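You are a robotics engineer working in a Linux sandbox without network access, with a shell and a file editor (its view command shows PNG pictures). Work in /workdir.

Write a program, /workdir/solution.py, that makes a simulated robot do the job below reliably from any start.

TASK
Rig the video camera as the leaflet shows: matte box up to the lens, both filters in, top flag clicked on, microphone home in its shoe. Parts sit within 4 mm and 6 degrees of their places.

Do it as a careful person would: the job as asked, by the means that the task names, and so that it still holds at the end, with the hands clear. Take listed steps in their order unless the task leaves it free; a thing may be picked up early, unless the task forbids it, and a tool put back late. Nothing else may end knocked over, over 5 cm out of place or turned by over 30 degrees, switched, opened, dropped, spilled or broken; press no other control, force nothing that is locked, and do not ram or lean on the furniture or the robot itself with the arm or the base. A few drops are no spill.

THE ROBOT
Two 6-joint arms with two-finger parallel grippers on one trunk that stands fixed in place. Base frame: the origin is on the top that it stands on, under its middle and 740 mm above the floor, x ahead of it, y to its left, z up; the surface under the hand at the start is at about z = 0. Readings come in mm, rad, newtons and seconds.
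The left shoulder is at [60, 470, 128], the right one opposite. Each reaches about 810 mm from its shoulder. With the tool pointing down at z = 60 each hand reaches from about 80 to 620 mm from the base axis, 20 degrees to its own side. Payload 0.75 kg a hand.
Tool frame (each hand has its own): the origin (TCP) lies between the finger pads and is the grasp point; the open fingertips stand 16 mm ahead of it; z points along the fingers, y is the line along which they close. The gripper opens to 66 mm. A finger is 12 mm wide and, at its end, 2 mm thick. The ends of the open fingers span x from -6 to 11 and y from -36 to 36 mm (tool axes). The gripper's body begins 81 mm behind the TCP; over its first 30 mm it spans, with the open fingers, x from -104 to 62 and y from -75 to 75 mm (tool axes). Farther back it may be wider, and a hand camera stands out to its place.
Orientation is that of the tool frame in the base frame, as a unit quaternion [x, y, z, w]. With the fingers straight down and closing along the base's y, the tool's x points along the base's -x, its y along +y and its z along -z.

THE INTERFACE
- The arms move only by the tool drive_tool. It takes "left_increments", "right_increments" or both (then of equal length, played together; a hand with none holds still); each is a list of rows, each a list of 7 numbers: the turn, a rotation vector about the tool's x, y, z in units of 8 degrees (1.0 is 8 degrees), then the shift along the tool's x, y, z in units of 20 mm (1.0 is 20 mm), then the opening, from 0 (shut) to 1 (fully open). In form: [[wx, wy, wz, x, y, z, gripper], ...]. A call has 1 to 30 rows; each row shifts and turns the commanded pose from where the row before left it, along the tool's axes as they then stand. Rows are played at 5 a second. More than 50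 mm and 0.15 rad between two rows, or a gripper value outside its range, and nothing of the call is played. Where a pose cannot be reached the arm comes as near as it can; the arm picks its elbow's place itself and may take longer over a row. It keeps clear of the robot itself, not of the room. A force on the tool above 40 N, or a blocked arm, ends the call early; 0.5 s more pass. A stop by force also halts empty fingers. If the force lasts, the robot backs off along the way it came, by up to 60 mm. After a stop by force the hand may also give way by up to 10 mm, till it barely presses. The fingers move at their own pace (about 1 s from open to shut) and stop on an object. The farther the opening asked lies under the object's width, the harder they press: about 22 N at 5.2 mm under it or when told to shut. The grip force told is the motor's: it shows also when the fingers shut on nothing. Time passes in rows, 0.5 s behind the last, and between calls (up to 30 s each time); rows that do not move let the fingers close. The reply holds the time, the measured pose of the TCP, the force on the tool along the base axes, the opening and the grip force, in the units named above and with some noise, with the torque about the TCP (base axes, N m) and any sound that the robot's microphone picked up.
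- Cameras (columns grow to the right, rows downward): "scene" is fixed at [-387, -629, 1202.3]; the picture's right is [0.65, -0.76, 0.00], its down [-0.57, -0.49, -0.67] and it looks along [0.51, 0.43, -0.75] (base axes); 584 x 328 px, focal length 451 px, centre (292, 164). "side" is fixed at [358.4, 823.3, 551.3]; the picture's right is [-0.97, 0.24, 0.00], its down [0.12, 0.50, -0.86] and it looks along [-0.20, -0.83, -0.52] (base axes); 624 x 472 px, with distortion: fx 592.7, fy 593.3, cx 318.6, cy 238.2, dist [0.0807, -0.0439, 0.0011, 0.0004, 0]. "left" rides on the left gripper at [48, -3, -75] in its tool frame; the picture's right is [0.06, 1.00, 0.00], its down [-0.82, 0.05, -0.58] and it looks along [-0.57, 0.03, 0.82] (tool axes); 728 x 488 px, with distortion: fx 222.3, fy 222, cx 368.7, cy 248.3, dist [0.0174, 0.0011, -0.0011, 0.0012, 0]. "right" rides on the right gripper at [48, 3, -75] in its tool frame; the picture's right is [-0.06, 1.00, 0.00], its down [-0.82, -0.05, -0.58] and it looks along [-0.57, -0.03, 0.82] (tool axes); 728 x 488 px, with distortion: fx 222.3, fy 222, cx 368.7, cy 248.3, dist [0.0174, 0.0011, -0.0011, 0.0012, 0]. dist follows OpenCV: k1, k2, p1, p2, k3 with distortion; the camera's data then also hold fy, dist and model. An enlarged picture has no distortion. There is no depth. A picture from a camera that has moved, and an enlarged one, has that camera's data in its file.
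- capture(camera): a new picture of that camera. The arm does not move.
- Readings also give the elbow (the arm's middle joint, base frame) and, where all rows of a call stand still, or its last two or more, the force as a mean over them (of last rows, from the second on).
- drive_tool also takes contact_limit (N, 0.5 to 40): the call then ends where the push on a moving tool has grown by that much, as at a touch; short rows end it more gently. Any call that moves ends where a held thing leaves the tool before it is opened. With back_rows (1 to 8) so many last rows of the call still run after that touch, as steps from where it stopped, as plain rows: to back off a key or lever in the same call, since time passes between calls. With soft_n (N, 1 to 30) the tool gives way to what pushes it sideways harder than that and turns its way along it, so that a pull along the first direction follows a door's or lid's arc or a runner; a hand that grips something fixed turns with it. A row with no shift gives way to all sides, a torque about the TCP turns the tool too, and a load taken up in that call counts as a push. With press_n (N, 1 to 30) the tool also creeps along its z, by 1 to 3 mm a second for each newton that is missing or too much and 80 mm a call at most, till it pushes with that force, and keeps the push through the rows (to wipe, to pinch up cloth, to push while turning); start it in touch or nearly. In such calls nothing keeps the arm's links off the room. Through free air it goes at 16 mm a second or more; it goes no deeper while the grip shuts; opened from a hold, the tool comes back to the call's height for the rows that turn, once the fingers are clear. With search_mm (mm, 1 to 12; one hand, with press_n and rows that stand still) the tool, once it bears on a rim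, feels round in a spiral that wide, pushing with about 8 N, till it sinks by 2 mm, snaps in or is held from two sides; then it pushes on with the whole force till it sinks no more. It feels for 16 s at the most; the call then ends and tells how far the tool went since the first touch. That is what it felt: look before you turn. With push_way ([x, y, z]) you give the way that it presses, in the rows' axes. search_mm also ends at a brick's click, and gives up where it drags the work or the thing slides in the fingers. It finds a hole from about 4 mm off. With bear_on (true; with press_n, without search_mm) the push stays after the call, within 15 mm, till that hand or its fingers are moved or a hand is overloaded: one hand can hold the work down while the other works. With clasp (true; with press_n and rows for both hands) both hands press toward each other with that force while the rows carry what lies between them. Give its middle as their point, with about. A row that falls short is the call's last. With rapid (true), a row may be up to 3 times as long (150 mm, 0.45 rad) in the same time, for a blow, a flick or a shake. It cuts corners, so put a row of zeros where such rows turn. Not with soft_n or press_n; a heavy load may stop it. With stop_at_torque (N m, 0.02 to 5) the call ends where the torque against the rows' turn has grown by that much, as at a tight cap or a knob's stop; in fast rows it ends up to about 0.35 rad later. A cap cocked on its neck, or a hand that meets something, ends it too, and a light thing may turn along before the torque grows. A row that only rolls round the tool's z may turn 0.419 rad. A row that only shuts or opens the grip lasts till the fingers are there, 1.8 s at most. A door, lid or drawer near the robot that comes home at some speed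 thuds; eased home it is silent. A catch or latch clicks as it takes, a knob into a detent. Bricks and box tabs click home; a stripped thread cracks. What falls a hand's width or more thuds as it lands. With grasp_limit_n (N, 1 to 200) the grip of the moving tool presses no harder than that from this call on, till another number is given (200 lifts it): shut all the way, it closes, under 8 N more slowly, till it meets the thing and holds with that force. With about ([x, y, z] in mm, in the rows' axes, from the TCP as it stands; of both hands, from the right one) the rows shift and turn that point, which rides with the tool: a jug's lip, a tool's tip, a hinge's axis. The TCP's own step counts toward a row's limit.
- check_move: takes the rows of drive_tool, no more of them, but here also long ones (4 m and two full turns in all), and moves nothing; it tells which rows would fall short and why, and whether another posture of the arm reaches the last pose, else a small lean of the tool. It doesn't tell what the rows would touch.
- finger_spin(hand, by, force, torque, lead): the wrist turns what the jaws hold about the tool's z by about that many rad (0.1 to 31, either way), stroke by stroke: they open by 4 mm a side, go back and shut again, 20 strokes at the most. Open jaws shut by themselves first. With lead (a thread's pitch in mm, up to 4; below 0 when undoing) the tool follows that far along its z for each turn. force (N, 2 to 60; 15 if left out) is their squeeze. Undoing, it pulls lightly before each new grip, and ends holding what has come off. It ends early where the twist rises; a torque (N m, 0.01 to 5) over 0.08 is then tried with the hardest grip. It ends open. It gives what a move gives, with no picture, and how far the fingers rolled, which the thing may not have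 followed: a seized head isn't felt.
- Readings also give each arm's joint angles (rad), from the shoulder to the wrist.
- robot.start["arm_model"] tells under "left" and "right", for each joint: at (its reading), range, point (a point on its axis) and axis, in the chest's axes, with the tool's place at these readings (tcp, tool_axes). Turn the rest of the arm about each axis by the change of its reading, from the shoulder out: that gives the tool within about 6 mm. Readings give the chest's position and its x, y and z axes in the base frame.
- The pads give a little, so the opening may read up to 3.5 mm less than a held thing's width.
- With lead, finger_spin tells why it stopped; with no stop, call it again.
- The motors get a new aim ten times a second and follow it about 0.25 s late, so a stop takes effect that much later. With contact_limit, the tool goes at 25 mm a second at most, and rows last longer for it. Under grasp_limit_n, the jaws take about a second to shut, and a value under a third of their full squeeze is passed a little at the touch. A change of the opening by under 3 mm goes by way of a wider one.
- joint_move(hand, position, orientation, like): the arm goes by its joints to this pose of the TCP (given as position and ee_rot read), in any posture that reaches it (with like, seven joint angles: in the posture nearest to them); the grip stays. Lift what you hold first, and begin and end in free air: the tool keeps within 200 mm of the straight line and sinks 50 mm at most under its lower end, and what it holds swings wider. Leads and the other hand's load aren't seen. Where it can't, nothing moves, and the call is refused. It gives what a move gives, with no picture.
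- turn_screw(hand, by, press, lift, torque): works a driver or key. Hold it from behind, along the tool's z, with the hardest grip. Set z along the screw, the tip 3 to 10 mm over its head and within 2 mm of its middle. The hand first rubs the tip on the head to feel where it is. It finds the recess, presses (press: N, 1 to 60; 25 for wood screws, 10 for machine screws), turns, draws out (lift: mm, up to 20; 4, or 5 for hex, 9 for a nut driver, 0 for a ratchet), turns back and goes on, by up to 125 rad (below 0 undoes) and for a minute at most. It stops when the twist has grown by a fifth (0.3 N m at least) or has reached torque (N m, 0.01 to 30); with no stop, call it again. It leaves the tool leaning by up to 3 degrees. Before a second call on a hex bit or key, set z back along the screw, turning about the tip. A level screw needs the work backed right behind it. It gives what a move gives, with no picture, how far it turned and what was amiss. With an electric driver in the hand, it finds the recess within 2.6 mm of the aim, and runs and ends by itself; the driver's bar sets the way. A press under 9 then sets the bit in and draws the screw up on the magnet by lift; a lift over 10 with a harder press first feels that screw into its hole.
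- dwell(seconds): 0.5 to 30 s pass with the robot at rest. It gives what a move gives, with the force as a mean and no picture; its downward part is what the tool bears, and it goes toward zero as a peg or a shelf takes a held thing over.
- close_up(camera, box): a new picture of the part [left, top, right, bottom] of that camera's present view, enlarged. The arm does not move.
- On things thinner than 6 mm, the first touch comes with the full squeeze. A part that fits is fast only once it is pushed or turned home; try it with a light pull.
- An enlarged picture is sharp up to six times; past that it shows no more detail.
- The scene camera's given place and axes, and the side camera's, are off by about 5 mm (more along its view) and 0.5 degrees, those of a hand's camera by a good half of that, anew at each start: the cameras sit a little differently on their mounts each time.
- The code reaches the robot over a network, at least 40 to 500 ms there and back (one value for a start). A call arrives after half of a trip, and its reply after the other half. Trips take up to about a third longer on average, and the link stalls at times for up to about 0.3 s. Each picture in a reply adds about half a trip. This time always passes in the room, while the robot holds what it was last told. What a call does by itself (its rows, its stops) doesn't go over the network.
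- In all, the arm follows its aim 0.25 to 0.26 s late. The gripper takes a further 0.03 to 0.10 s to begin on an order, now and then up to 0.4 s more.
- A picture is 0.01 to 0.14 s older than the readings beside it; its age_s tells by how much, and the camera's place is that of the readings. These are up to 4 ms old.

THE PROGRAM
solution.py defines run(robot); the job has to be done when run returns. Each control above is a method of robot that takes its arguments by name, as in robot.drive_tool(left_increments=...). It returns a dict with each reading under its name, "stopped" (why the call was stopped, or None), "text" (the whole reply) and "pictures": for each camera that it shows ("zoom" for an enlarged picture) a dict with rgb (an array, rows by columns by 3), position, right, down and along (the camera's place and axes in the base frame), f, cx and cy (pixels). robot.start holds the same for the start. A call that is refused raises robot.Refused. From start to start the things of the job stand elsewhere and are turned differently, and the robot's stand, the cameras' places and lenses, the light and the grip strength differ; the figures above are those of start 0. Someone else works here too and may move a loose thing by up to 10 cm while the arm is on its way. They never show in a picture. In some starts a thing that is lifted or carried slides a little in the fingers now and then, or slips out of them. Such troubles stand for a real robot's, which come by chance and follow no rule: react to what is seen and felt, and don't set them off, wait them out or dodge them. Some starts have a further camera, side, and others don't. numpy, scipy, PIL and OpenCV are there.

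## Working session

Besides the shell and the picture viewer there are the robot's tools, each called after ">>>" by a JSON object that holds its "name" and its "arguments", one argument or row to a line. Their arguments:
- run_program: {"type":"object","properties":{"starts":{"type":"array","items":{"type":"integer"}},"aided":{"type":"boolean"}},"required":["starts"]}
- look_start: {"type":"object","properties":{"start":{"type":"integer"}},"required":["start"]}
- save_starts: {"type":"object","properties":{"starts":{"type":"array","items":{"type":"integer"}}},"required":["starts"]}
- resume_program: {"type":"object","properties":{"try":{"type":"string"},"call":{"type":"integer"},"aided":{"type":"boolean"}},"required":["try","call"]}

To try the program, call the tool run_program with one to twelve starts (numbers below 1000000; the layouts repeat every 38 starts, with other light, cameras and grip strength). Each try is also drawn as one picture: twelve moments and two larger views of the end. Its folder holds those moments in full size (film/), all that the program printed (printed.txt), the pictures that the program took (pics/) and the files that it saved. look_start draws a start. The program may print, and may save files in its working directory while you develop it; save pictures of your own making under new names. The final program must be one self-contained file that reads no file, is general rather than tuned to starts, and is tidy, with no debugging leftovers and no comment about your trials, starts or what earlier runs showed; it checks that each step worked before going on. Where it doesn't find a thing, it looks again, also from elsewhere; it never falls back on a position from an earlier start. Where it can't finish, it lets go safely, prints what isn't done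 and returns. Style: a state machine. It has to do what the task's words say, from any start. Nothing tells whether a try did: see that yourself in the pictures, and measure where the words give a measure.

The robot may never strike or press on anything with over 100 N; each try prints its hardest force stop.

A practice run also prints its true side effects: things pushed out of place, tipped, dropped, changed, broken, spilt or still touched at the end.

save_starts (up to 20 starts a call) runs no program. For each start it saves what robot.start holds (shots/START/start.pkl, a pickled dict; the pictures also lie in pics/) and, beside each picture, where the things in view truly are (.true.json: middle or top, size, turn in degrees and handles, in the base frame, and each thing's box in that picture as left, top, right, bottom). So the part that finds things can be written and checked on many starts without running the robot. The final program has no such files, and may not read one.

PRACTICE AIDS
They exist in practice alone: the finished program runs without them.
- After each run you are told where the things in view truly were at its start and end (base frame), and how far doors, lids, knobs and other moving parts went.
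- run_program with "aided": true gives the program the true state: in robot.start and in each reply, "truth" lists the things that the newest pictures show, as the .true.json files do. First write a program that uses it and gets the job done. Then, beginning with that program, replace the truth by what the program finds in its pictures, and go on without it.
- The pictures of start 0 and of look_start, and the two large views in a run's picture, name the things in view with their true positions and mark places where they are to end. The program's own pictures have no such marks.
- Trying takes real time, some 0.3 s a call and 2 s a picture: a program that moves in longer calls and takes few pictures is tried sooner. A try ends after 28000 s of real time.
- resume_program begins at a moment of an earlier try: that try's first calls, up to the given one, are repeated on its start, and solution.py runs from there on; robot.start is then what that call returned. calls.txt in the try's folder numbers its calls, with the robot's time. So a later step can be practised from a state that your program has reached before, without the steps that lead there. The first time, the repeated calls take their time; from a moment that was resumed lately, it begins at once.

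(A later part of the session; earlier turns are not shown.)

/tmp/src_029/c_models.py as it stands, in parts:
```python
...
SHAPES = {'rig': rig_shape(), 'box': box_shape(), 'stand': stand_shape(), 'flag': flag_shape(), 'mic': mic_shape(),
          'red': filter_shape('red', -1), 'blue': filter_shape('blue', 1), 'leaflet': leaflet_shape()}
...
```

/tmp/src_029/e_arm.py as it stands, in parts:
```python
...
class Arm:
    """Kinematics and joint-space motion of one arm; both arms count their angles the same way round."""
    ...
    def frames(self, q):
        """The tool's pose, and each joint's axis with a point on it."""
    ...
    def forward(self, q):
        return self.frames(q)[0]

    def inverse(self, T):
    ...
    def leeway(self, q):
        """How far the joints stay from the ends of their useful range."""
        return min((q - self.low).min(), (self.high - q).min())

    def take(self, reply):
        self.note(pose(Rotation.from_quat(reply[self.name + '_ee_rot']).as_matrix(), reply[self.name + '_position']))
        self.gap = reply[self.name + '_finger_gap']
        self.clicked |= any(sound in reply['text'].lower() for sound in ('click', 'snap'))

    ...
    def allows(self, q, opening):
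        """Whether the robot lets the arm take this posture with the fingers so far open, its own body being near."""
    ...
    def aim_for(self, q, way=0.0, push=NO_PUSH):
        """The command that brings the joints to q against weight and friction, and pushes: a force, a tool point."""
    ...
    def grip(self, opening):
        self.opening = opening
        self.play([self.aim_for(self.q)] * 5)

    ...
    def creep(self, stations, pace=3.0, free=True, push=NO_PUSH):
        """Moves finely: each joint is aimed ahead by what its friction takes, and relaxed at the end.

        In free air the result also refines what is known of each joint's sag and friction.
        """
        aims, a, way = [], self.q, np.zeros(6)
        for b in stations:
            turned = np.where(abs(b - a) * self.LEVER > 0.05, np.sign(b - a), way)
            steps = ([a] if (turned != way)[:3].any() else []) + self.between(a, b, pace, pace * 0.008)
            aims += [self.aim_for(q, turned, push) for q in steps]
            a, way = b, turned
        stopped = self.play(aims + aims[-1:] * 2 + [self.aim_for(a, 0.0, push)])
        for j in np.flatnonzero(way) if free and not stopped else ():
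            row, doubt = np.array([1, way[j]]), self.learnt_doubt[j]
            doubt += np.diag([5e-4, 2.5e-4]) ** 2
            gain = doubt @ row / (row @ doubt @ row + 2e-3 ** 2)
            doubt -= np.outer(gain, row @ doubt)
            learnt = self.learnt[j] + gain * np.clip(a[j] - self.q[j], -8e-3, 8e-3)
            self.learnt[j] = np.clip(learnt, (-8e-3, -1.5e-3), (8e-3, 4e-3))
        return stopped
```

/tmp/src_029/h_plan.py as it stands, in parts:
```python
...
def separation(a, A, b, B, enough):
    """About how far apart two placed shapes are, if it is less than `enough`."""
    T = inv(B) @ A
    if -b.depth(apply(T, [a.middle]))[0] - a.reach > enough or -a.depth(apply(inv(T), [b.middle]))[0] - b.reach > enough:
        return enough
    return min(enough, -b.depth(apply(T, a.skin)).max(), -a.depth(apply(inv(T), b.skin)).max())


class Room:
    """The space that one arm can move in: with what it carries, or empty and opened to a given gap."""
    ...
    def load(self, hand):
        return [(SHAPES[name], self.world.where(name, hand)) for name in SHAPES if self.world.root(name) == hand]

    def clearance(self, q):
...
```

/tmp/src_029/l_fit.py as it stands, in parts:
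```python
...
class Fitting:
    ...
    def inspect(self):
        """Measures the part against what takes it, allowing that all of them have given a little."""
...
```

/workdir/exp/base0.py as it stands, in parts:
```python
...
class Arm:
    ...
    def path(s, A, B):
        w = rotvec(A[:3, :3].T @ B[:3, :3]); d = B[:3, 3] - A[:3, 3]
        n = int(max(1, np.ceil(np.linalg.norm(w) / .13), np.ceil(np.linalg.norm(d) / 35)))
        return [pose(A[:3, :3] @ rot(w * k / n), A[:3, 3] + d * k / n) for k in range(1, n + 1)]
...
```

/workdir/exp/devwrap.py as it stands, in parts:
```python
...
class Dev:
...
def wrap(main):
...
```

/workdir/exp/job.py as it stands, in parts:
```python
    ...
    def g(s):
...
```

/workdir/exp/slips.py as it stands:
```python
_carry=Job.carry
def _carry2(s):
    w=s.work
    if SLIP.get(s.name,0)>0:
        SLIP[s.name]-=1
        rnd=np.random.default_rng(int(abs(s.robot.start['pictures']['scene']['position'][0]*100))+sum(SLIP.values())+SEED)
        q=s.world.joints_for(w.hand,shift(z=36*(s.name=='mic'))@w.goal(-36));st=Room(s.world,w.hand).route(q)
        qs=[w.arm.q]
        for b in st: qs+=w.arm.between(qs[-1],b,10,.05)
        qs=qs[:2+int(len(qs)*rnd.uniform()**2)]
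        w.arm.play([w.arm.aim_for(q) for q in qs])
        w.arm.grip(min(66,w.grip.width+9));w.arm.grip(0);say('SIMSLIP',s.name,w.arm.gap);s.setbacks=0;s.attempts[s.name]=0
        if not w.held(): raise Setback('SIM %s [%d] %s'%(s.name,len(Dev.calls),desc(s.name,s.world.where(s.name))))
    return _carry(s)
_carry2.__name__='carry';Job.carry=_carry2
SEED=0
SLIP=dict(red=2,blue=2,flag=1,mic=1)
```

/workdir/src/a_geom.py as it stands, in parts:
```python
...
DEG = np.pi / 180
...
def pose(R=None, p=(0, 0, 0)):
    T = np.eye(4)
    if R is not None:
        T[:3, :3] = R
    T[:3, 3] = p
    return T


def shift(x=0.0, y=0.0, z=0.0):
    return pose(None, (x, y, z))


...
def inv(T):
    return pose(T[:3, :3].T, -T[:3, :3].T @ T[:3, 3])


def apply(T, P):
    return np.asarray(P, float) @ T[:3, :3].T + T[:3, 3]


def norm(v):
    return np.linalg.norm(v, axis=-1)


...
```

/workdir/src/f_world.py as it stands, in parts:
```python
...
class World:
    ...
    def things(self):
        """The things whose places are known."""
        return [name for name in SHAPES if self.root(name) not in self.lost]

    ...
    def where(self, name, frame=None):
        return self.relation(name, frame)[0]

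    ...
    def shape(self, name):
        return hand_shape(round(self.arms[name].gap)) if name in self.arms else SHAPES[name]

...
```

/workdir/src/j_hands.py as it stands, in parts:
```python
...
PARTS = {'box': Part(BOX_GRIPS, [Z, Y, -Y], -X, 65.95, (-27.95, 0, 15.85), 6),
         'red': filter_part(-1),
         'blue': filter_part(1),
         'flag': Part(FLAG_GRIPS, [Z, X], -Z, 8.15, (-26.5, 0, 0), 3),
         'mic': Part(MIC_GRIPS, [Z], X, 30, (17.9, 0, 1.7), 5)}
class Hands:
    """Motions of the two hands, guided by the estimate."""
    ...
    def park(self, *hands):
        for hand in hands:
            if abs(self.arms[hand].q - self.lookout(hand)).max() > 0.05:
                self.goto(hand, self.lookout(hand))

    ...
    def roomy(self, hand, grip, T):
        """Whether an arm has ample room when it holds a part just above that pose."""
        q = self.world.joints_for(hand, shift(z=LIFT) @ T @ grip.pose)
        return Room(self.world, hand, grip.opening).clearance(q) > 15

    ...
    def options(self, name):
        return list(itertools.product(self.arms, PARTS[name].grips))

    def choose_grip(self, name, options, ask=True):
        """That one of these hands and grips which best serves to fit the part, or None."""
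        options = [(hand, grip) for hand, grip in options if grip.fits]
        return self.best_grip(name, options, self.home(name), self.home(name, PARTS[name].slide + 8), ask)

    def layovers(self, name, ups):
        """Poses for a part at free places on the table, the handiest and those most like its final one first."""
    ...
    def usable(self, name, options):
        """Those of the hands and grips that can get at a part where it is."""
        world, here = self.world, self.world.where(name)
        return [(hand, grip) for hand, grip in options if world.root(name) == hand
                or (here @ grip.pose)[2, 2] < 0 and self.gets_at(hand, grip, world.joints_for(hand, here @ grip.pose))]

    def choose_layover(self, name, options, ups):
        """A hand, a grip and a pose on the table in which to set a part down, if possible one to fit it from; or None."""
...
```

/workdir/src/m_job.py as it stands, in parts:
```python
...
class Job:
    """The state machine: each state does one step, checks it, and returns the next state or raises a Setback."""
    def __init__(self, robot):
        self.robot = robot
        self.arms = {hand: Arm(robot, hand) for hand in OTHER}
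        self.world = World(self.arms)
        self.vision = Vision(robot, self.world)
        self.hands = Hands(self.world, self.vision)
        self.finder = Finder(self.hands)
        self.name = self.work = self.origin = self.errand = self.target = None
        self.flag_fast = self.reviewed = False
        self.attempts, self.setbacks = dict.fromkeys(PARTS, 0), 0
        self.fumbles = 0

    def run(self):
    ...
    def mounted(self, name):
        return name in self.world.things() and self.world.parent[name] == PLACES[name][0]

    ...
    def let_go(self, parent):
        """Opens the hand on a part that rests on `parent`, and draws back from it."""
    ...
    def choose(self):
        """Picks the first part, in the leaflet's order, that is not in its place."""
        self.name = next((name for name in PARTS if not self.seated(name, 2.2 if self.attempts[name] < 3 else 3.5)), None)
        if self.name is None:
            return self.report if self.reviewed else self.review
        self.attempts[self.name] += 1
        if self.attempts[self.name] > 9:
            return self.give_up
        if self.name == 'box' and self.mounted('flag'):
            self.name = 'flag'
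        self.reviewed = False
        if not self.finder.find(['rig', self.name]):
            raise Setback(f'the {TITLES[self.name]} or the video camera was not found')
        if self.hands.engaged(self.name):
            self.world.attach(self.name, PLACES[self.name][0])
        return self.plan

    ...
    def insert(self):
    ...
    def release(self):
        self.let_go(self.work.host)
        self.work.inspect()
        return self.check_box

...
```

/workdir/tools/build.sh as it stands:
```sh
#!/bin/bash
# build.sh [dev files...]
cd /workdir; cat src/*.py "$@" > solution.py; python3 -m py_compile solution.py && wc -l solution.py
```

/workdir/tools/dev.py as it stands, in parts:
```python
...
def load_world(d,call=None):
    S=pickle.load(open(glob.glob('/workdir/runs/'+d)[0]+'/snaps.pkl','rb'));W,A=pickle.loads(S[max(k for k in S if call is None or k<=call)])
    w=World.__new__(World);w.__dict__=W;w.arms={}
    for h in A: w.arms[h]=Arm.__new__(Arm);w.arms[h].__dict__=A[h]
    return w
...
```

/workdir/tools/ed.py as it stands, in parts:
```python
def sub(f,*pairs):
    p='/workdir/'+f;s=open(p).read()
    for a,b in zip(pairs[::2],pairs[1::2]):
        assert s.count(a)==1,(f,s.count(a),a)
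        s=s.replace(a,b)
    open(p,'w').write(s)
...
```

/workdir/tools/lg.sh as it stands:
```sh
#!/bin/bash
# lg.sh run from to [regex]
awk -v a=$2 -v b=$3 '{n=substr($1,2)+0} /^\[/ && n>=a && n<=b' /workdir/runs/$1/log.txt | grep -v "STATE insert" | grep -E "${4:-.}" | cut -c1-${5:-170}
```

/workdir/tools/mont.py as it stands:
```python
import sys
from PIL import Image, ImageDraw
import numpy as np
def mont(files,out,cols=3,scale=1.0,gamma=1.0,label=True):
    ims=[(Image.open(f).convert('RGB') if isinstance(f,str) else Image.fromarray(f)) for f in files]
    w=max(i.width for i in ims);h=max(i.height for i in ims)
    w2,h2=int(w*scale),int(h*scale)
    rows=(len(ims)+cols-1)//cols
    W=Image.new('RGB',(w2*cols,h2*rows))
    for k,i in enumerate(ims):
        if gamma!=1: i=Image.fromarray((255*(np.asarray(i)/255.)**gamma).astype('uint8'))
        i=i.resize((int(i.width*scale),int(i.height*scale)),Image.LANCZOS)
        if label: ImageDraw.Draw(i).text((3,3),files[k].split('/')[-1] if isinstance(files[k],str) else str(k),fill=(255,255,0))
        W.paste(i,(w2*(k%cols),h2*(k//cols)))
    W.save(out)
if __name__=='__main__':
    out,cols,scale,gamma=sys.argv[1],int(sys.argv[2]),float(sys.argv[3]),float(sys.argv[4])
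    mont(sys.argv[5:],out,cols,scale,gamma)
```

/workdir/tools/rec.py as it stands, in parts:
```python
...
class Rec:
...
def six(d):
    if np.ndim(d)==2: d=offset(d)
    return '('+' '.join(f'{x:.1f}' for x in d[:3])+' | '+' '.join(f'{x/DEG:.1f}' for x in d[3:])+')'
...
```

```bash
cd /workdir; python3 - <<'E'
import sys;sys.path.insert(0,'/workdir/tools')
from rec import *
D=[]
for d in sorted(glob.glob('runs/02[6-9]_*')):
    S=pickle.load(open(d+'/snaps.pkl','rb'));R=Rec(d[5:]);big=[]
    for c in S:
        W,A=pickle.loads(S[c])
        for h in A:
            a=Arm.__new__(Arm);a.__dict__=A[h]
            e=norm((a.inverse(a.aim)-a.aim_for(a.q))*Arm.LEVER)
            st=[x[1] for x in R.states if x[0]==c]
            if a.aim_known and st and st[-1] in('approach','observe','choose','plan','survey'):
                D.append(e)
                if e>8: big.append((c,h[0],st[-1],round(e)))
    if big: print(d,big[:8])
print(len(D),np.percentile(D,[50,90,99,99.9]))
E
```

```text
runs/026_start0 [(122, 'l', 'survey', 11), (206, 'r', 'plan', 8), (296, 'r', 'plan', 15), (298, 'r', 'approach', 9), (354, 'l', 'survey', 8)]
runs/026_start12 [(98, 'r', 'plan', 8), (165, 'l', 'survey', 9), (458, 'r', 'choose', 8), (501, 'l', 'survey', 8), (903, 'r', 'survey', 8)]
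runs/026_start22 [(96, 'r', 'plan', 14), (277, 'l', 'choose', 8), (313, 'l', 'plan', 9), (420, 'l', 'survey', 9), (529, 'l', 'survey', 11)]
runs/026_start34 [(96, 'r', 'plan', 8), (125, 'l', 'plan', 9), (148, 'l', 'approach', 8), (176, 'l', 'survey', 8), (359, 'r', 'plan', 11), (429, 'l', 'plan', 9), (454, 'l', 'plan', 9), (496, 'l', 'plan', 10)]
runs/026_start54 [(104, 'r', 'approach', 9), (150, 'r', 'survey', 9), (205, 'l', 'choose', 10), (243, 'l', 'survey', 11), (321, 'l', 'survey', 13), (372, 'r', 'choose', 10), (409, 'l', 'survey', 10), (506, 'l', 'survey', 10)]
runs/026_start71 [(180, 'l', 'survey', 10), (207, 'r', 'observe', 9)]
runs/027_start100 [(120, 'l', 'observe', 11), (168, 'r', 'plan', 13), (171, 'r', 'approach', 13), (194, 'l', 'observe', 12), (194, 'r', 'observe', 11), (229, 'l', 'plan', 9), (229, 'r', 'plan', 12), (308, 'r', 'approach', 9)]
runs/027_start104 [(94, 'r', 'plan', 8), (125, 'r', 'plan', 8), (147, 'l', 'observe', 8), (191, 'l', 'plan', 22), (214, 'l', 'observe', 8), (268, 'l', 'plan', 15)]
runs/027_start107 [(258, 'l', 'approach', 9)]
runs/027_start109 [(88, 'r', 'approach', 11), (108, 'r', 'observe', 9), (153, 'l', 'plan', 10), (230, 'l', 'approach', 13), (253, 'l', 'survey', 13), (258, 'l', 'plan', 10), (258, 'r', 'plan', 9), (260, 'l', 'approach', 10)]
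runs/027_start78 [(233, 'l', 'survey', 9), (302, 'l', 'choose', 10), (370, 'r', 'survey', 10), (443, 'l', 'choose', 9), (795, 'r', 'plan', 10), (796, 'r', 'approach', 10), (823, 'l', 'plan', 11), (823, 'r', 'plan', 10)]
runs/027_start79 [(170, 'l', 'plan', 19), (213, 'r', 'observe', 9), (332, 'r', 'approach', 11), (352, 'l', 'observe', 10), (352, 'r', 'observe', 9)]
runs/027_start86 [(110, 'r', 'plan', 9), (192, 'l', 'plan', 22), (257, 'l', 'plan', 9), (261, 'l', 'approach', 9), (303, 'l', 'plan', 10)]
runs/027_start88 [(178, 'l', 'observe', 8), (229, 'r', 'plan', 9)]
runs/027_start92 [(91, 'r', 'plan', 10), (227, 'l', 'plan', 9), (311, 'r', 'plan', 10)]
runs/027_start94 [(101, 'r', 'plan', 9)]
runs/027_start96 [(225, 'r', 'plan', 9), (245, 'r', 'plan', 9), (246, 'r', 'approach', 9), (299, 'r', 'plan', 9)]
runs/027_start97 [(101, 'r', 'plan', 9), (175, 'l', 'plan', 13), (250, 'l', 'plan', 16), (453, 'l', 'observe', 11)]
runs/029_start114 [(114, 'l', 'observe', 10), (293, 'l', 'plan', 9), (293, 'r', 'plan', 9)]
runs/029_start115 [(43, 'r', 'observe', 9), (93, 'r', 'plan', 10), (116, 'l', 'observe', 9), (184, 'l', 'observe', 11), (231, 'l', 'approach', 11), (254, 'l', 'observe', 10), (285, 'l', 'plan', 10), (285, 'r', 'plan', 10)]
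runs/029_start116 [(365, 'l', 'observe', 10)]
runs/029_start117 [(45, 'r', 'observe', 8), (155, 'l', 'approach', 10), (163, 'l', 'observe', 10), (246, 'l', 'plan', 8), (249, 'l', 'approach', 8), (303, 'l', 'plan', 8)]
runs/029_start118 [(173, 'l', 'plan', 12), (300, 'l', 'plan', 9), (300, 'r', 'plan', 9), (312, 'l', 'approach', 10), (336, 'l', 'observe', 12)]
runs/029_start119 [(90, 'r', 'plan', 8), (162, 'l', 'plan', 12), (232, 'l', 'plan', 21), (291, 'l', 'plan', 10), (293, 'l', 'approach', 9), (319, 'l', 'observe', 11)]
runs/029_start120 [(93, 'r', 'plan', 10), (118, 'l', 'observe', 11), (168, 'l', 'plan', 8), (234, 'l', 'plan', 14), (234, 'r', 'plan', 9), (254, 'r', 'observe', 10), (289, 'l', 'plan', 9), (289, 'r', 'plan', 11)]
runs/029_start122 [(191, 'r', 'approach', 9), (261, 'l', 'plan', 9), (402, 'r', 'plan', 8), (405, 'r', 'approach', 13), (429, 'r', 'observe', 9)]
runs/029_start128 [(214, 'l', 'observe', 13), (258, 'l', 'plan', 10), (258, 'r', 'plan', 8), (261, 'r', 'approach', 8), (282, 'l', 'observe', 11), (327, 'l', 'plan', 28), (327, 'r', 'plan', 9), (446, 'l', 'plan', 8)]
runs/029_start139 [(92, 'r', 'plan', 9), (117, 'r', 'plan', 9), (120, 'r', 'approach', 9), (312, 'l', 'plan', 9)]
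runs/029_start141 [(100, 'r', 'plan', 9), (327, 'l', 'plan', 10)]
runs/029_start145 [(101, 'r', 'approach', 10), (122, 'r', 'observe', 8), (171, 'l', 'plan', 16), (242, 'l', 'plan', 12), (242, 'r', 'plan', 8)]
1291 [ 4.93  9.27 16.24 36.99]
```

```bash
cd /workdir; cat > exp/e6.py <<'E'
def main(robot):
    J=Job(robot);a=J.arms['left'];J.hands.park('left','right')
    for q in QS:
        q=np.array(q);a.allows(q,a.gap);print(q.round(2),a.forward(q)[:3,3],Dev.calls[-1][2]['text'][:300])
run=wrap(main)
E
python3 - <<'E'
import sys;sys.path.insert(0,'/workdir/tools')
from rec import *
R=Rec('032_start54');w=load_world('032_start54',183);a=w.arms['left'];qs=[]
a.take(R.calls[185][2]);T=a.reading
for z in (20,8,0,-8,-20):
    q=a.inverse(shift(z=z)@T);qs.append(q.tolist());print(q,a.frames(q)[2][3]-a.shoulder,Room(w,'left',42).clearance(q))
open('/workdir/exp/e6.py','a').write(f'QS={qs}\n')
E
tools/build.sh exp/devwrap.py exp/e6.py
```

```text
[-0.66 -0.25  2.87  1.42  0.99 -2.43] [106.05 -82.52  45.45] 10.572677534353517
[-0.66 -0.17  2.88  1.48  0.98 -2.53] [106.05 -82.52  33.45] 8.301860549977619
[-0.66 -0.11  2.88  1.52  0.97 -2.61] [106.05 -82.52  25.45] 10.63045479568548
[-0.66 -0.06  2.89  1.56  0.97 -2.68] [106.05 -82.52  17.45] 10.848854789333615
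[-0.66  0.03  2.89  1.62  0.97 -2.79] [106.05 -82.52   5.45] -0.7977249045421217
2377 solution.py
```

>>> {"name": "run_program", "arguments": {
  "starts": [54],
  "aided": true
}}

```text
start 54: the program ran to its end; ended at 10 s after 9 calls; force stops 0; side effects: none; picture: runs/033_start54/film.png
truly, at the start (base frame, mm): matte box middle [64.0, -135.0, 75.0], turned 157.0 degrees; red filter middle [268.0, 301.0, 61.0], turned -67.0 degrees; blue filter middle [249.0, 346.0, 61.0], turned -67.0 degrees; orange microphone middle [133.0, 335.0, 22.0], turned -80.0 degrees; top flag middle [164.0, -140.0, 8.0], turned -1.0 degrees; filter stand middle [258.0, 324.0, 15.0], turned -67.0 degrees; video camera middle [118.0, 70.0, 88.0], turned -90.0 degrees; leaflet middle [371.0, -9.0, 133.0], turned -90.0 degrees
truly, at the end (base frame, mm): matte box middle [64.0, -135.0, 75.0], turned 157.0 degrees; red filter middle [268.0, 301.0, 61.0], turned -67.0 degrees; blue filter middle [249.0, 346.0, 61.0], turned -67.0 degrees; orange microphone middle [133.0, 335.0, 22.0], turned -80.0 degrees; top flag middle [164.0, -140.0, 8.0], turned -1.0 degrees; filter stand middle [258.0, 324.0, 15.0], turned -67.0 degrees; video camera middle [118.0, 70.0, 88.0], turned -90.0 degrees
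[-0.66 -0.25  2.87  1.42  0.99 -2.43] [293.3 497.7  65.8] every row is in reach
[-0.66 -0.17  2.88  1.48  0.98 -2.53] [293.3 497.7  53.8] every row is in reach
[-0.66 -0.11  2.88  1.52  0.97 -2.61] [293.3 497.7  45.8] every row is in reach
[-0.66 -0.06  2.89  1.56  0.97 -2.68] [293.3 497.7  37.8] every row is in reach
[-0.66  0.03  2.89  1.62  0.97 -2.79] [293.3 497.7  25.8] every row is in reach
```

```bash
cd /workdir; PYTHONPATH=tools python3 - <<'E'
from ed import *
sub('src/j_hands.py','''        """Whether an arm has ample room when it holds a part just above that pose."""''','''        """Whether an arm has ample room, and is not folded tight, when it holds a part just above that pose."""''',
'return Room(self.world, hand, grip.opening).clearance(q) > 15','return q[2] < self.arms[hand].high[2] - 0.35 and Room(self.world, hand, grip.opening).clearance(q) > 15')
sub('src/e_arm.py','''        for j in np.flatnonzero(way) if free and not stopped else ():''','''        self.aim_known &= norm((self.forward(a) - self.reading)[:3, 3]) < 10
        for j in np.flatnonzero(way) if free and self.aim_known else ():''')
sub('src/m_job.py','''        self.attempts, self.setbacks = dict.fromkeys(PARTS, 0), 0
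        self.fumbles = 0
''','''        self.attempts, self.fittings = collections.Counter(), collections.Counter()
        self.setbacks = self.fumbles = 0
''','2.2 if self.attempts[name] < 3 else 3.5','2.2 if self.fittings[name] < 3 else 3.5','self.attempts[self.name] > 9','self.attempts[self.name] > 14',
'''        self.let_go(self.work.host)
        self.work.inspect()''','''        self.fittings[self.name] += 1
        self.let_go(self.work.host)
        self.work.inspect()''')
E
grep -n "self.name = 'flag'" -B6 -A3 src/m_job.py
```

```text
89-        if self.name is None:
90-            return self.report if self.reviewed else self.review
91-        self.attempts[self.name] += 1
92-        if self.attempts[self.name] > 14:
93-            return self.give_up
94-        if self.name == 'box' and self.mounted('flag'):
95:            self.name = 'flag'
96-        self.reviewed = False
97-        if not self.finder.find(['rig', self.name]):
98-            raise Setback(f'the {TITLES[self.name]} or the video camera was not found')
```

```bash
cd /workdir; PYTHONPATH=tools python3 - <<'E'
from ed import *
sub('src/m_job.py','self.attempts, self.fittings =','self.attempts, self.refits =','self.fittings[name] < 3','self.refits[name] < 2',
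'''        self.fittings[self.name] += 1
''','','''        self.attempts[self.name] += 1
''','''        self.attempts[self.name] += 1
        self.refits[self.name] += self.mounted(self.name)
''')
E
sed -i 's/^SEED=.*/SEED=7/; s/^SLIP=.*/SLIP=dict(red=1,blue=1,flag=1,mic=1)/' exp/slips.py; tools/build.sh exp/devwrap.py exp/job.py exp/slips.py
```

```text
2417 solution.py
```

>>> {"name": "run_program", "arguments": {
  "starts": [1,3,10,16,19,21,28,33],
  "aided": true
}}

```text
start 1: the program ran to its end; ended at 4071 s after 1270 calls; force stops 0; side effects: microphone on the floor; picture: runs/034_start1/film.png
truly, at the start (base frame, mm): matte box middle [135.0, -220.0, 75.0], turned 80.0 degrees; red filter middle [469.0, 257.0, 61.0], turned -122.0 degrees; blue filter middle [494.0, 297.0, 61.0], turned -122.0 degrees; orange microphone middle [212.0, 292.0, 22.0], turned 174.0 degrees; top flag middle [312.0, -334.0, 8.0], turned 170.0 degrees; video camera middle [318.0, 70.0, 88.0], turned -90.0 degrees; filter stand middle [481.0, 277.0, 15.0], turned -122.0 degrees
truly, at the end (base frame, mm): matte box middle [318.0, -18.0, 97.0], turned -90.0 degrees; red filter middle [318.0, 2.0, 136.0], turned -90.0 degrees; blue filter middle [319.0, -11.0, 136.0], turned -90.0 degrees; top flag middle [318.0, -61.0, 172.0], turned -90.0 degrees; video camera middle [318.0, 70.0, 88.0], turned -90.0 degrees; filter stand middle [482.0, 278.0, 15.0], turned -122.0 degrees
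carry: SIM red [113] +Z2(475,238,125)
  [138] -X0(434,179,4) 4/0/-20 l0 lean30 >drag-X0(498,115,4)
  [156] -X0(499,111,4) 4/0/-90 l26 lean10 >set_down+Z0(160,80,53)
  [180] +Z1(122,-119,50) 6/1/1 l26 lean35 >fit
carry: SIM blue [259] +Z3(350,20,253)
  [284] +X0(438,73,4) 5/0/54 l26 lean26 >set_down+X0(160,80,4)
  [309] +X0(162,81,4) 5/-0/-13 r26 lean22 >fit
carry: SIM flag [392] +Z9(338,-302,79)
  [411] +Z0(339,-299,7) 6/0/1 r42 lean20 >fit
carry: SIM mic [487] +Z1(261,247,183)
  [511] +Y11(284,545,13) 6/-3/-0 l23 lean26 >fit
  [528] +Y8(285,545,13) 6/0/-0 l0 lean0 >drag+Y8(221,482,13)
  [550] +Y8(215,486,13) 7/0/0 l0 lean0 >drag+Y8(215,396,13)
  [571] +Y8(207,456,13) 7/-0/-0 l0 lean0 >drag+Y8(173,372,13)
  [592] +Y4(202,452,13) 7/4/-0 l0 lean15 >drag+Y4(167,369,13)
  [614] +Y7(192,428,13) 8/1/0 l0 lean15 >drag+Y7(158,344,13)
  [632] +Y8(163,345,13) 7/-0/-0 l0 lean0 >drag+Y8(80,311,13)
  [653] +Y9(80,314,12) 7/-1/-0 l0 lean0 >drag+Y9(-10,314,12)
  [672] +Y34(0,312,17) 7/-0/1 l0 lean0 >drag+Y34(-90,312,17)
  [699] +Y9(-15,304,11) 8/-1/1 l0 lean15 >drag+Y9(-105,304,11)
choose: the microphone or the video camera was not found
choose: the microphone or the video camera was not found
choose: the microphone or the video camera was not found
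choose: the microphone or the video camera was not found
Not in place: microphone
box b0 0.1>0.2; red b0 -0.1>0.7; blue b0 -0.2>0.1; flag b0 1.4>-0.3; RELOC

start 3: the program ran to its end; ended at 1419 s after 665 calls; force stops 0; side effects: none; picture: runs/034_start3/film.png
truly, at the start (base frame, mm): matte box middle [43.0, -241.0, 75.0], turned 163.0 degrees; red filter middle [343.0, 112.0, 61.0], turned -110.0 degrees; blue filter middle [359.0, 157.0, 61.0], turned -110.0 degrees; orange microphone middle [226.0, 289.0, 22.0], turned -54.0 degrees; top flag middle [161.0, -286.0, 8.0], turned 8.0 degrees; video camera middle [268.0, -80.0, 88.0], turned -90.0 degrees; filter stand middle [351.0, 134.0, 15.0], turned -110.0 degrees; leaflet middle [492.0, -269.0, 133.0], turned -80.0 degrees
truly, at the end (base frame, mm): matte box middle [268.0, -167.0, 97.0], turned -90.0 degrees; red filter middle [268.0, -147.0, 136.0], turned -90.0 degrees; blue filter middle [269.0, -160.0, 136.0], turned -90.0 degrees; orange microphone middle [268.0, -17.0, 190.0], turned -90.0 degrees; top flag middle [268.0, -211.0, 172.0], turned -91.0 degrees; leaflet middle [493.0, -269.0, 133.0], turned -80.0 degrees; filter stand middle [351.0, 135.0, 15.0], turned -110.0 degrees; video camera middle [268.0, -80.0, 88.0], turned -90.0 degrees
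carry: SIM red [119] +Z5(325,83,153)
  [153] -X15(234,62,14) 3/0/-0 l26 lean21 >set_down+Z0(160,160,53)
  [176] +Z1(159,161,51) 2/1/0 r26 lean35 >fit
carry: SIM blue [267] +Z4(278,-152,260)
  [297] +X0(344,-311,4) 4/-0/-104 r0 lean0 >drag+X0(309,-394,4)
  [315] +X0(319,-381,4) 5/-0/-17 r26 lean22 >fit
carry: SIM flag [413] +Z1(265,-214,215)
  [485] +Z0(156,-333,7) 3/0/-1 r18 lean0 >set_down+Z0(80,-160,8)
  [505] +Z1(79,-157,7) 2/1/0 r42 lean1 >fit
carry: SIM mic [571] +Z1(230,284,63)
  [594] +Y8(314,404,12) 4/0/-1 l23 lean25 >fit
The video camera is rigged.
box b0 0.2>-0.1; red b0 0.2>-0.3; blue b0 0.0>0.1; flag b0 0.2>-0.9; mic b0 -0.3>0.5

start 10: the program ran to its end; ended at 1318 s after 656 calls; force stops 0; side effects: none; picture: runs/034_start10/film.png
truly, at the start (base frame, mm): matte box middle [227.0, -352.0, 75.0], turned 13.0 degrees; red filter middle [397.0, 148.0, 61.0], turned -54.0 degrees; blue filter middle [369.0, 187.0, 61.0], turned -54.0 degrees; orange microphone middle [270.0, 287.0, 22.0], turned -177.0 degrees; top flag middle [19.0, -290.0, 8.0], turned -147.0 degrees; video camera middle [268.0, -80.0, 88.0], turned -90.0 degrees; filter stand middle [383.0, 167.0, 15.0], turned -54.0 degrees; leaflet middle [530.0, -322.0, 133.0], turned -87.0 degrees
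truly, at the end (base frame, mm): matte box middle [268.0, -167.0, 97.0], turned -90.0 degrees; red filter middle [268.0, -148.0, 136.0], turned -90.0 degrees; blue filter middle [268.0, -161.0, 136.0], turned -90.0 degrees; orange microphone middle [268.0, -17.0, 190.0], turned -90.0 degrees; top flag middle [268.0, -211.0, 172.0], turned -90.0 degrees; leaflet middle [530.0, -322.0, 133.0], turned -87.0 degrees; filter stand middle [383.0, 169.0, 15.0], turned -54.0 degrees; video camera middle [268.0, -80.0, 88.0], turned -90.0 degrees
carry: SIM red [120] +Z1(401,146,105)
  [140] -X18(438,95,20) 1/-1/-2 l26 lean8 >set_down-X0(160,160,4)
  [160] -X1(160,159,5) 3/-0/101 l26 lean30 >fit
carry: SIM blue [256] +Z3(381,155,138)
  [275] +X0(349,207,35) 2/-0/132 l26 lean54 >set_down+Z0(160,160,53)
  [298] +Z1(155,160,54) 75/-89/172 r26 lean44 >fit
  [321] -X1(148,105,4) 1/1/-5 l26 lean9 >set_down-X0(160,160,4)
  [345] -X1(158,160,4) 3/1/176 l26 lean27 >fit
carry: SIM flag [451] +Z1(17,-289,53)
  [471] +Z0(18,-289,7) 3/0/0 r42 lean0 >fit
carry: SIM mic [546] +Z4(291,241,103)
  [572] +Z39(280,239,27) 3/-0/-1 l23 lean15 >fit
The video camera is rigged.
box b0 0.4>0.5; red b0 -0.5>0.7; RELOC; blue b0 0.5>0.6; flag b0 -0.7>-0.1; mic b1 -1.0>0.6

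start 16: the program ran to its end; ended at 724 s after 314 calls; force stops 2, the hardest at 40 N; side effects: none; picture: runs/034_start16/film.png
truly, at the start (base frame, mm): matte box middle [64.0, -135.0, 75.0], turned 157.0 degrees; red filter middle [268.0, 301.0, 61.0], turned -67.0 degrees; blue filter middle [249.0, 346.0, 61.0], turned -67.0 degrees; orange microphone middle [133.0, 335.0, 22.0], turned -80.0 degrees; top flag middle [164.0, -140.0, 8.0], turned -1.0 degrees; filter stand middle [258.0, 324.0, 15.0], turned -67.0 degrees; video camera middle [118.0, 70.0, 88.0], turned -90.0 degrees
truly, at the end (base frame, mm): matte box middle [118.0, -18.0, 97.0], turned -90.0 degrees; red filter middle [103.0, 238.0, 4.0], turned 95.0 degrees; blue filter middle [249.0, 346.0, 61.0], turned -67.0 degrees; orange microphone middle [133.0, 335.0, 22.0], turned -80.0 degrees; top flag middle [164.0, -140.0, 8.0], turned -1.0 degrees; filter stand middle [258.0, 323.0, 15.0], turned -67.0 degrees; video camera middle [118.0, 70.0, 88.0], turned -90.0 degrees
carry: SIM red [106] +Z1(265,244,183)
  [130] +Y0(156,212,37) 10/-0/-1 l0 lean0 >drag+Y0(73,247,37)
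  [149] +X0(113,236,4) 10/0/3 l26 lean42 >set_down+Z0(240,480,53)
  [161] +X0(112,236,5) 9/-0/-79 l26 lean30 >set_down+Z0(240,480,53)
  [175] +X0(112,236,4) 9/-0/-87 l26 lean30 >set_down+Z0(240,480,53)
  [189] +X0(112,236,4) 9/-0/-93 l26 lean42 >set_down+Z0(240,480,53)
  [201] +X0(111,236,4) 9/-0/-95 l26 lean30 >set_down+Z0(240,480,53)
  [215] +X0(111,236,4) 9/-0/-95 l26 lean42 >set_down+Z0(240,480,53)
  [227] +X0(111,236,4) 9/-0/-97 l26 lean30 >set_down+Z0(240,480,53)
  [240] +X0(111,236,4) 9/-0/-97 l26 lean42 >set_down+Z0(240,480,53)
  [251] +X0(111,236,4) 9/-0/-98 l26 lean30 >set_down+Z0(240,480,53)
  [263] +X0(111,236,4) 9/-0/-98 l26 lean42 >set_down+Z0(240,480,53)
  [276] +X0(111,236,4) 9/-0/-98 l26 lean30 >set_down+Z0(240,480,53)
  [290] +X0(111,236,4) 9/-0/-98 l26 lean42 >set_down+Z0(240,480,53)
  [302] +X0(111,236,4) 9/-0/-98 l26 lean30 >set_down+Z0(240,480,53)
Not in place: red filter, blue filter, top flag, microphone
box b0 0.6>1.2; RELOC; RELOC; RELOC; RELOC; RELOC; RELOC; RELOC; RELOC; RELOC; RELOC; RELOC; RELOC; RELOC

start 19: the program ran to its end; ended at 1321 s after 632 calls; force stops 0; side effects: none; picture: runs/034_start19/film.png
truly, at the start (base frame, mm): matte box middle [368.0, -227.0, 75.0], turned -23.0 degrees; red filter middle [499.0, 191.0, 61.0], turned -105.0 degrees; blue filter middle [511.0, 237.0, 61.0], turned -105.0 degrees; orange microphone middle [105.0, 313.0, 22.0], turned -135.0 degrees; top flag middle [335.0, -458.0, 8.0], turned 92.0 degrees; video camera middle [318.0, -30.0, 88.0], turned -90.0 degrees; leaflet middle [564.0, -240.0, 133.0], turned -100.0 degrees; filter stand middle [505.0, 214.0, 15.0], turned -105.0 degrees
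truly, at the end (base frame, mm): matte box middle [318.0, -118.0, 97.0], turned -90.0 degrees; red filter middle [318.0, -98.0, 136.0], turned -90.0 degrees; blue filter middle [318.0, -111.0, 136.0], turned -90.0 degrees; orange microphone middle [318.0, 33.0, 190.0], turned -90.0 degrees; top flag middle [318.0, -161.0, 172.0], turned -90.0 degrees; leaflet middle [564.0, -240.0, 133.0], turned -100.0 degrees; filter stand middle [506.0, 214.0, 15.0], turned -105.0 degrees
carry: SIM red [106] +Z2(501,175,116)
  [126] +Z1(501,174,84) 2/1/-0 l26 lean52 >fit
carry: SIM blue [214] +Z6(497,178,150)
  [346] -Y0(202,212,37) 2/0/-0 l8 lean60 >set_down+Z0(160,-80,53)
  [365] +Z0(158,-80,51) 4/0/1 r26 lean32 >fit
carry: SIM flag [451] +Z1(409,-302,167)
  [470] +Z0(385,-309,7) 3/0/1 r42 lean0 >fit
carry: SIM mic [542] +Z2(194,214,158)
  [575] -Y7(59,301,12) 2/1/1 l23 lean10 >fit
The video camera is rigged.
box b0 0.4>0.6; red b0 -0.2>0.3; blue b0 0.1>0.3; RELOC; flag b0 -0.2>0.8; mic b0 0.8>0.6

start 21: the program ran to its end; ended at 1260 s after 662 calls; force stops 0; side effects: none; picture: runs/034_start21/film.png
truly, at the start (base frame, mm): matte box middle [397.0, 55.0, 75.0], turned 165.0 degrees; red filter middle [435.0, 179.0, 61.0], turned -79.0 degrees; blue filter middle [426.0, 226.0, 61.0], turned -79.0 degrees; orange microphone middle [291.0, 408.0, 22.0], turned -176.0 degrees; top flag middle [199.0, -368.0, 8.0], turned 130.0 degrees; video camera middle [268.0, 20.0, 88.0], turned -90.0 degrees; filter stand middle [430.0, 203.0, 15.0], turned -79.0 degrees
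truly, at the end (base frame, mm): matte box middle [268.0, -67.0, 97.0], turned -89.0 degrees; red filter middle [269.0, -48.0, 136.0], turned -89.0 degrees; blue filter middle [269.0, -61.0, 136.0], turned -89.0 degrees; orange microphone middle [269.0, 83.0, 190.0], turned -90.0 degrees; top flag middle [269.0, -111.0, 172.0], turned -90.0 degrees; filter stand middle [430.0, 203.0, 15.0], turned -79.0 degrees; video camera middle [268.0, 20.0, 88.0], turned -90.0 degrees
carry: SIM red [137] +Z0(424,112,177)
  [163] +Z0(420,112,53) 4/0/-0 l26 lean40 >fit
carry: SIM blue [243] +Z0(431,221,105)
  [266] +X20(415,292,21) 5/-0/-1 l26 lean54 >set_down+Z0(80,240,53)
  [290] +Z1(85,239,52) 4/1/-0 r26 lean52 >fit
carry: SIM flag [419] +Z32(344,-205,183)
  [451] +Z1(292,-182,7) 3/1/0 r42 lean8 >fit
carry: SIM mic [520] +Z1(299,202,209)
  [540] +Y8(257,216,12) 4/-0/-1 l23 lean25 >fit
The video camera is rigged.
box b0 0.6>0.8; red b0 -0.3>0.1; blue b0 0.1>-0.0; flag b0 0.4>0.3; mic b3 0.2>0.7

start 28: the program ran to its end; ended at 1111 s after 511 calls; force stops 0; side effects: none; picture: runs/034_start28/film.png
truly, at the start (base frame, mm): matte box middle [269.0, -226.0, 75.0], turned 172.0 degrees; red filter middle [365.0, 165.0, 61.0], turned -108.0 degrees; blue filter middle [380.0, 211.0, 61.0], turned -108.0 degrees; orange microphone middle [229.0, 371.0, 22.0], turned 147.0 degrees; top flag middle [218.0, -432.0, 8.0], turned -151.0 degrees; video camera middle [318.0, -30.0, 88.0], turned -90.0 degrees; filter stand middle [372.0, 188.0, 15.0], turned -108.0 degrees; leaflet middle [511.0, -189.0, 133.0], turned -93.0 degrees
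truly, at the end (base frame, mm): matte box middle [318.0, -117.0, 97.0], turned -90.0 degrees; red filter middle [318.0, -98.0, 136.0], turned -90.0 degrees; blue filter middle [317.0, -111.0, 136.0], turned -90.0 degrees; orange microphone middle [318.0, 33.0, 190.0], turned -90.0 degrees; top flag middle [318.0, -161.0, 172.0], turned -90.0 degrees; filter stand middle [373.0, 187.0, 15.0], turned -108.0 degrees; leaflet middle [511.0, -189.0, 133.0], turned -93.0 degrees; video camera middle [318.0, -30.0, 88.0], turned -90.0 degrees
carry: SIM red [105] +Z2(367,161,103)
  [124] +Z36(376,196,70) 4/-1/0 l26 lean92 >fit
carry: SIM blue [202] +Z4(386,198,128)
  [233] +Y0(272,227,37) 3/-0/-0 l8 lean60 >set_down+Z0(160,160,53)
  [254] +Z0(162,158,53) 3/0/-2 r26 lean36 >fit
carry: SIM flag [346] +Z0(327,-207,211)
  [365] +Z0(341,-186,6) 3/0/-0 r42 lean52 >fit
carry: SIM mic [425] +Z6(318,170,203)
  [451] +Z29(270,267,22) 3/0/-0 l23 lean41 >fit
The video camera is rigged.
box b0 0.3>0.1; red b0 -0.1>0.2; blue b1 -0.1>0.2; flag b0 0.3>-0.2; mic b0 -0.0>0.1

start 33: the program ran to its end; ended at 1223 s after 548 calls; force stops 0; side effects: none; picture: runs/034_start33/film.png
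truly, at the start (base frame, mm): matte box middle [145.0, -162.0, 75.0], turned -142.0 degrees; red filter middle [500.0, 295.0, 61.0], turned -105.0 degrees; blue filter middle [512.0, 342.0, 61.0], turned -105.0 degrees; orange microphone middle [305.0, 261.0, 22.0], turned -157.0 degrees; top flag middle [136.0, -325.0, 8.0], turned 112.0 degrees; video camera middle [318.0, 70.0, 88.0], turned -90.0 degrees; filter stand middle [506.0, 318.0, 15.0], turned -105.0 degrees; leaflet middle [523.0, 2.0, 133.0], turned -89.0 degrees
truly, at the end (base frame, mm): matte box middle [318.0, -18.0, 97.0], turned -89.0 degrees; red filter middle [318.0, 1.0, 136.0], turned -89.0 degrees; blue filter middle [318.0, -11.0, 136.0], turned -90.0 degrees; orange microphone middle [318.0, 133.0, 190.0], turned -90.0 degrees; top flag middle [318.0, -62.0, 172.0], turned -90.0 degrees; video camera middle [318.0, 70.0, 88.0], turned -90.0 degrees; filter stand middle [507.0, 318.0, 15.0], turned -105.0 degrees
carry: SIM red [102] +Z2(393,279,307)
  [125] +Z0(393,280,52) 4/0/-1 l26 lean36 >fit
carry: SIM blue [210] +Z3(345,84,328)
  [233] -Y20(415,85,106) 6/0/-0 l8 lean20 >set_down+Z0(120,120,53)
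  [254] +Z0(120,199,57) 9/0/-2 r26 lean48 >fit
  [325] +Z0(128,-327,8) 8/0/-1 r18 lean6 >set_down+Z0(240,-200,8)
  [348] +Z0(239,-198,8) 7/0/-0 r42 lean16 >fit
carry: SIM flag [361] +Z1(258,-170,91)
  [380] +Z0(258,-159,8) 8/0/-0 r42 lean16 >fit
carry: SIM mic [442] +Z25(300,259,59)
  [465] +Z33(323,268,21) 5/4/-0 l23 lean33 >fit
The video camera is rigged.
box b0 0.1>0.2; red b0 0.1>0.6; blue b0 0.3>0.2; flag b0 1.0>0.7; mic b2 0.7>1.4
```

```bash
cd /workdir; tools/lg.sh 034_start1 511 528 . 190 | head -30; tools/lg.sh 034_start16 149 190 . 220 | head -50
```

```text
[511 1061s] PLAN [511] +Y11(284,545,13) 6/-3/-0 l23 lean26 >fit
[511 1061s] STATE approach mic
[513 1065s]   fit left mic q0.80 n320 s10 (1.0 1.2 -0.5 | 2.7 0.2 0.4) 
[515 1068s]   fit left mic q0.82 n300 s2 (0.2 0.7 -0.3 | 0.6 0.3 0.1) 
[517 1072s]   fit left mic q0.80 n277 s1 (-0.5 0.4 -0.0 | 0.2 0.1 -0.2) 
[517 1072s] STATE relocate mic
[521 1078s]   fit left mic q0.85 n306 s1 (1.5 0.5 -0.6 | 0.2 0.1 0.2) 
[521 1078s] STATE choose mic
[521 1078s] STATE plan mic
[528 1118s] PLAN [528] +Y8(285,545,13) 6/0/-0 l0 lean0 >drag+Y8(221,482,13)
[528 1118s] STATE approach mic
[149 328s] PLAN [149] +X0(113,236,4) 10/0/3 l26 lean42 >set_down+Z0(240,480,53)
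[149 328s] STATE approach red
[151 335s]   fit left red q0.89 n533 s4 (1.5 0.6 1.8 | 0.1 0.5 -0.1) 
[153 339s]   fit left red q0.89 n349 s1 (0.1 0.4 0.8 | -0.0 -0.0 -0.1) 
[155 343s]   fit left red q0.90 n251 s0 (-0.1 -0.2 0.2 | 0.0 0.0 -0.0) 
[155 343s] STATE relocate red
[158 352s]   fit left red q0.89 n480 s2 (0.3 -0.2 1.0 | 0.1 0.3 -0.3) 
[158 352s] STATE choose red
[158 352s] STATE plan red
[161 356s] PLAN [161] +X0(112,236,5) 9/-0/-79 l26 lean30 >set_down+Z0(240,480,53)
[161 356s] STATE approach red
[164 368s]   fit left red q0.85 n517 s3 (-1.1 -1.5 1.0 | 0.1 0.1 -0.1) 
[166 372s]   fit left red q0.85 n462 s1 (-0.4 -0.2 0.3 | 0.1 -0.1 -0.3) 
[168 375s]   fit left red q0.85 n369 s1 (-0.2 -0.5 -0.1 | 0.1 -0.0 -0.1) 
[168 375s] STATE relocate red
[172 384s]   fit left red q0.90 n515 s1 (-0.5 -1.3 0.7 | -0.2 0.3 0.2) 
[172 384s] STATE choose red
[172 384s] STATE plan red
[175 391s] PLAN [175] +X0(112,236,4) 9/-0/-87 l26 lean30 >set_down+Z0(240,480,53)
[175 391s] STATE approach red
[178 402s]   fit left red q0.84 n518 s1 (-0.4 -0.5 0.4 | 0.2 0.1 -0.1) 
[180 406s]   fit left red q0.84 n466 s0 (-0.2 -0.0 0.4 | 0.0 -0.0 -0.2) 
[182 410s]   fit left red q0.84 n403 s1 (0.1 -0.5 -0.2 | -0.1 -0.2 -0.3) 
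[182 410s] STATE relocate red
[186 417s]   fit left red q0.91 n515 s1 (-0.3 -1.1 0.7 | -0.1 0.2 0.2) 
[186 417s] STATE choose red
[186 417s] STATE plan red
[189 424s] PLAN [189] +X0(112,236,4) 9/-0/-93 l26 lean42 >set_down+Z0(240,480,53)
[189 424s] STATE approach red
```

```bash
cd /workdir; grep REPLY runs/034_start16/log.txt | cut -c1-260 | head; python3 - <<'E'
import sys;sys.path.insert(0,'/workdir/tools')
from rec import *
for d,name,c0,c1 in (('034_start16','red',149,155),('034_start16','red',161,168),('034_start1','mic',511,517)):
    w=load_world(d,c0);H=Hands(w,None);o=H.options(name)
    ch=H.choose_grip(name,o) or H.choose_layover(name,o,PARTS[name].ups)
    w=load_world(d,c1);a=w.arms['left'];g=ch[1]
    print(d,six(inv(w.where(name)@g.pose)@w.where('left')),(w.where('left')-w.where(name)@g.pose)[:3,3],a.q,a.leeway(a.q),'aimerr',(a.inverse(a.aim)-a.aim_for(a.q))/DEG, 'low',apply(w.where('left'),w.shape('left').points)[:,2].min(),w.where('left')[:3,2],Room(w,'left').clearance(a.q),w.value['left'][15:])
    for n in w.things(): print('  ',n,round(separation(w.shape('left'),w.where('left'),SHAPES[n],w.where(n),50),1),end='')
    print()
w=load_world('034_start1',614);H=Hands(w,None);o=H.options('mic');print(len(H.usable('mic',o)),H.choose_grip('mic',o),len(H.layovers('mic',[Z])),w.bench,w.where('mic'))
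R=Rec('034_start1')
for c in range(605,615): print(c,R.calls[c-1][0],R.calls[c-1][2]['text'][:200] if R.calls[c-1][0]=='check_move' else '')
E
python3 tools/ov.py 034_start16 2 0.55 155 168
```

```text
[105 188s] REPLY None ['heard: thud']
[233 533s] REPLY stopped in row 11 (left hand): the force on the tool passed its limit at 40 N (the readings are from after the stop); the commanded pose is now the measured one ['stops so far: 1, the hardest at 40 N', 'stopped in row 11 (left hand): the force
[234 536s] REPLY None ['stops so far: 1, the hardest at 40 N']
[236 539s] REPLY None ['stops so far: 1, the hardest at 40 N']
[238 546s] REPLY None ['stops so far: 1, the hardest at 40 N']
[241 554s] REPLY None ['stops so far: 1, the hardest at 40 N']
[243 558s] REPLY None ['stops so far: 1, the hardest at 40 N']
[245 561s] REPLY None ['stops so far: 1, the hardest at 40 N']
[247 565s] REPLY None ['stops so far: 1, the hardest at 40 N']
[248 567s] REPLY None ['stops so far: 1, the hardest at 40 N']
034_start16 (3.8 -2.2 -7.2 | 1.5 0.3 0.3) [-7.41 -2.77  2.87] [-2.02  0.19  2.31  0.69  1.21 -2.51] 0.44274524879980204 aimerr [ 1.33  0.41  0.25 -0.11 -0.05  0.23] low 1.7176299556443233 [ 0.66  0.02 -0.75] 1.7176299556443233 [-2.38 -0.56 -2.08]
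   rig 2.1   box 50   stand 50   flag 50   mic 50   red 4.9   blue 50   leaflet 50
034_start16 (-1.9 4.5 -11.7 | -1.3 0.3 -0.1) [-7.05 -5.04  9.21] [-1.93  0.09  2.33  0.57  1.08  0.79] 0.6774325684975402 aimerr [ 1.48  0.95  1.18 -0.07 -1.6   0.55] low 8.268965847633384 [ 0.5   0.02 -0.87] 0.5482899042892946 [-2.45 -0.62 -1.82]
   rig 0.5   box 50   stand 50   flag 50   mic 50   red 3.1   blue 50   leaflet 50
034_start1 (-6.1 0.6 -12.1 | 0.7 -0.1 -0.1) [-3.62 -3.26 12.67] [ 0.75 -0.33  2.73 -0.76  0.67  2.68] 0.27633601543089537 aimerr [ 0.14  3.95  0.65 -5.22 -3.4   6.29] low 9.57225952139337 [ 0.43 -0.19 -0.88] 7.776248234074551 [ 1.29  4.1  -0.43]
   rig 50   box 50   stand 50   flag 50   mic 7.8   red 50   blue 50   leaflet 50
54 None 216 [[ -51.09 -518.25]
 [ 708.91  661.75]] [[  0.02   0.13  -0.99 213.88]
 [ -1.     0.    -0.02 428.9 ]
 [ -0.     0.99   0.13  10.19]
 [  0.     0.     0.     1.  ]]
605 capture 
606 drive_tool 
607 capture 
608 close_up 
609 drive_tool 
610 capture 
611 close_up 
612 drive_tool 
613 check_move left hand would fall short: row 12 (row 12: the arm would meet the robot's body; short by 13.0 mm and 0.035 rad; no clear posture reaches the last pose from here; it does with the tool turned by [0.07
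614 check_move every row is in reach
```

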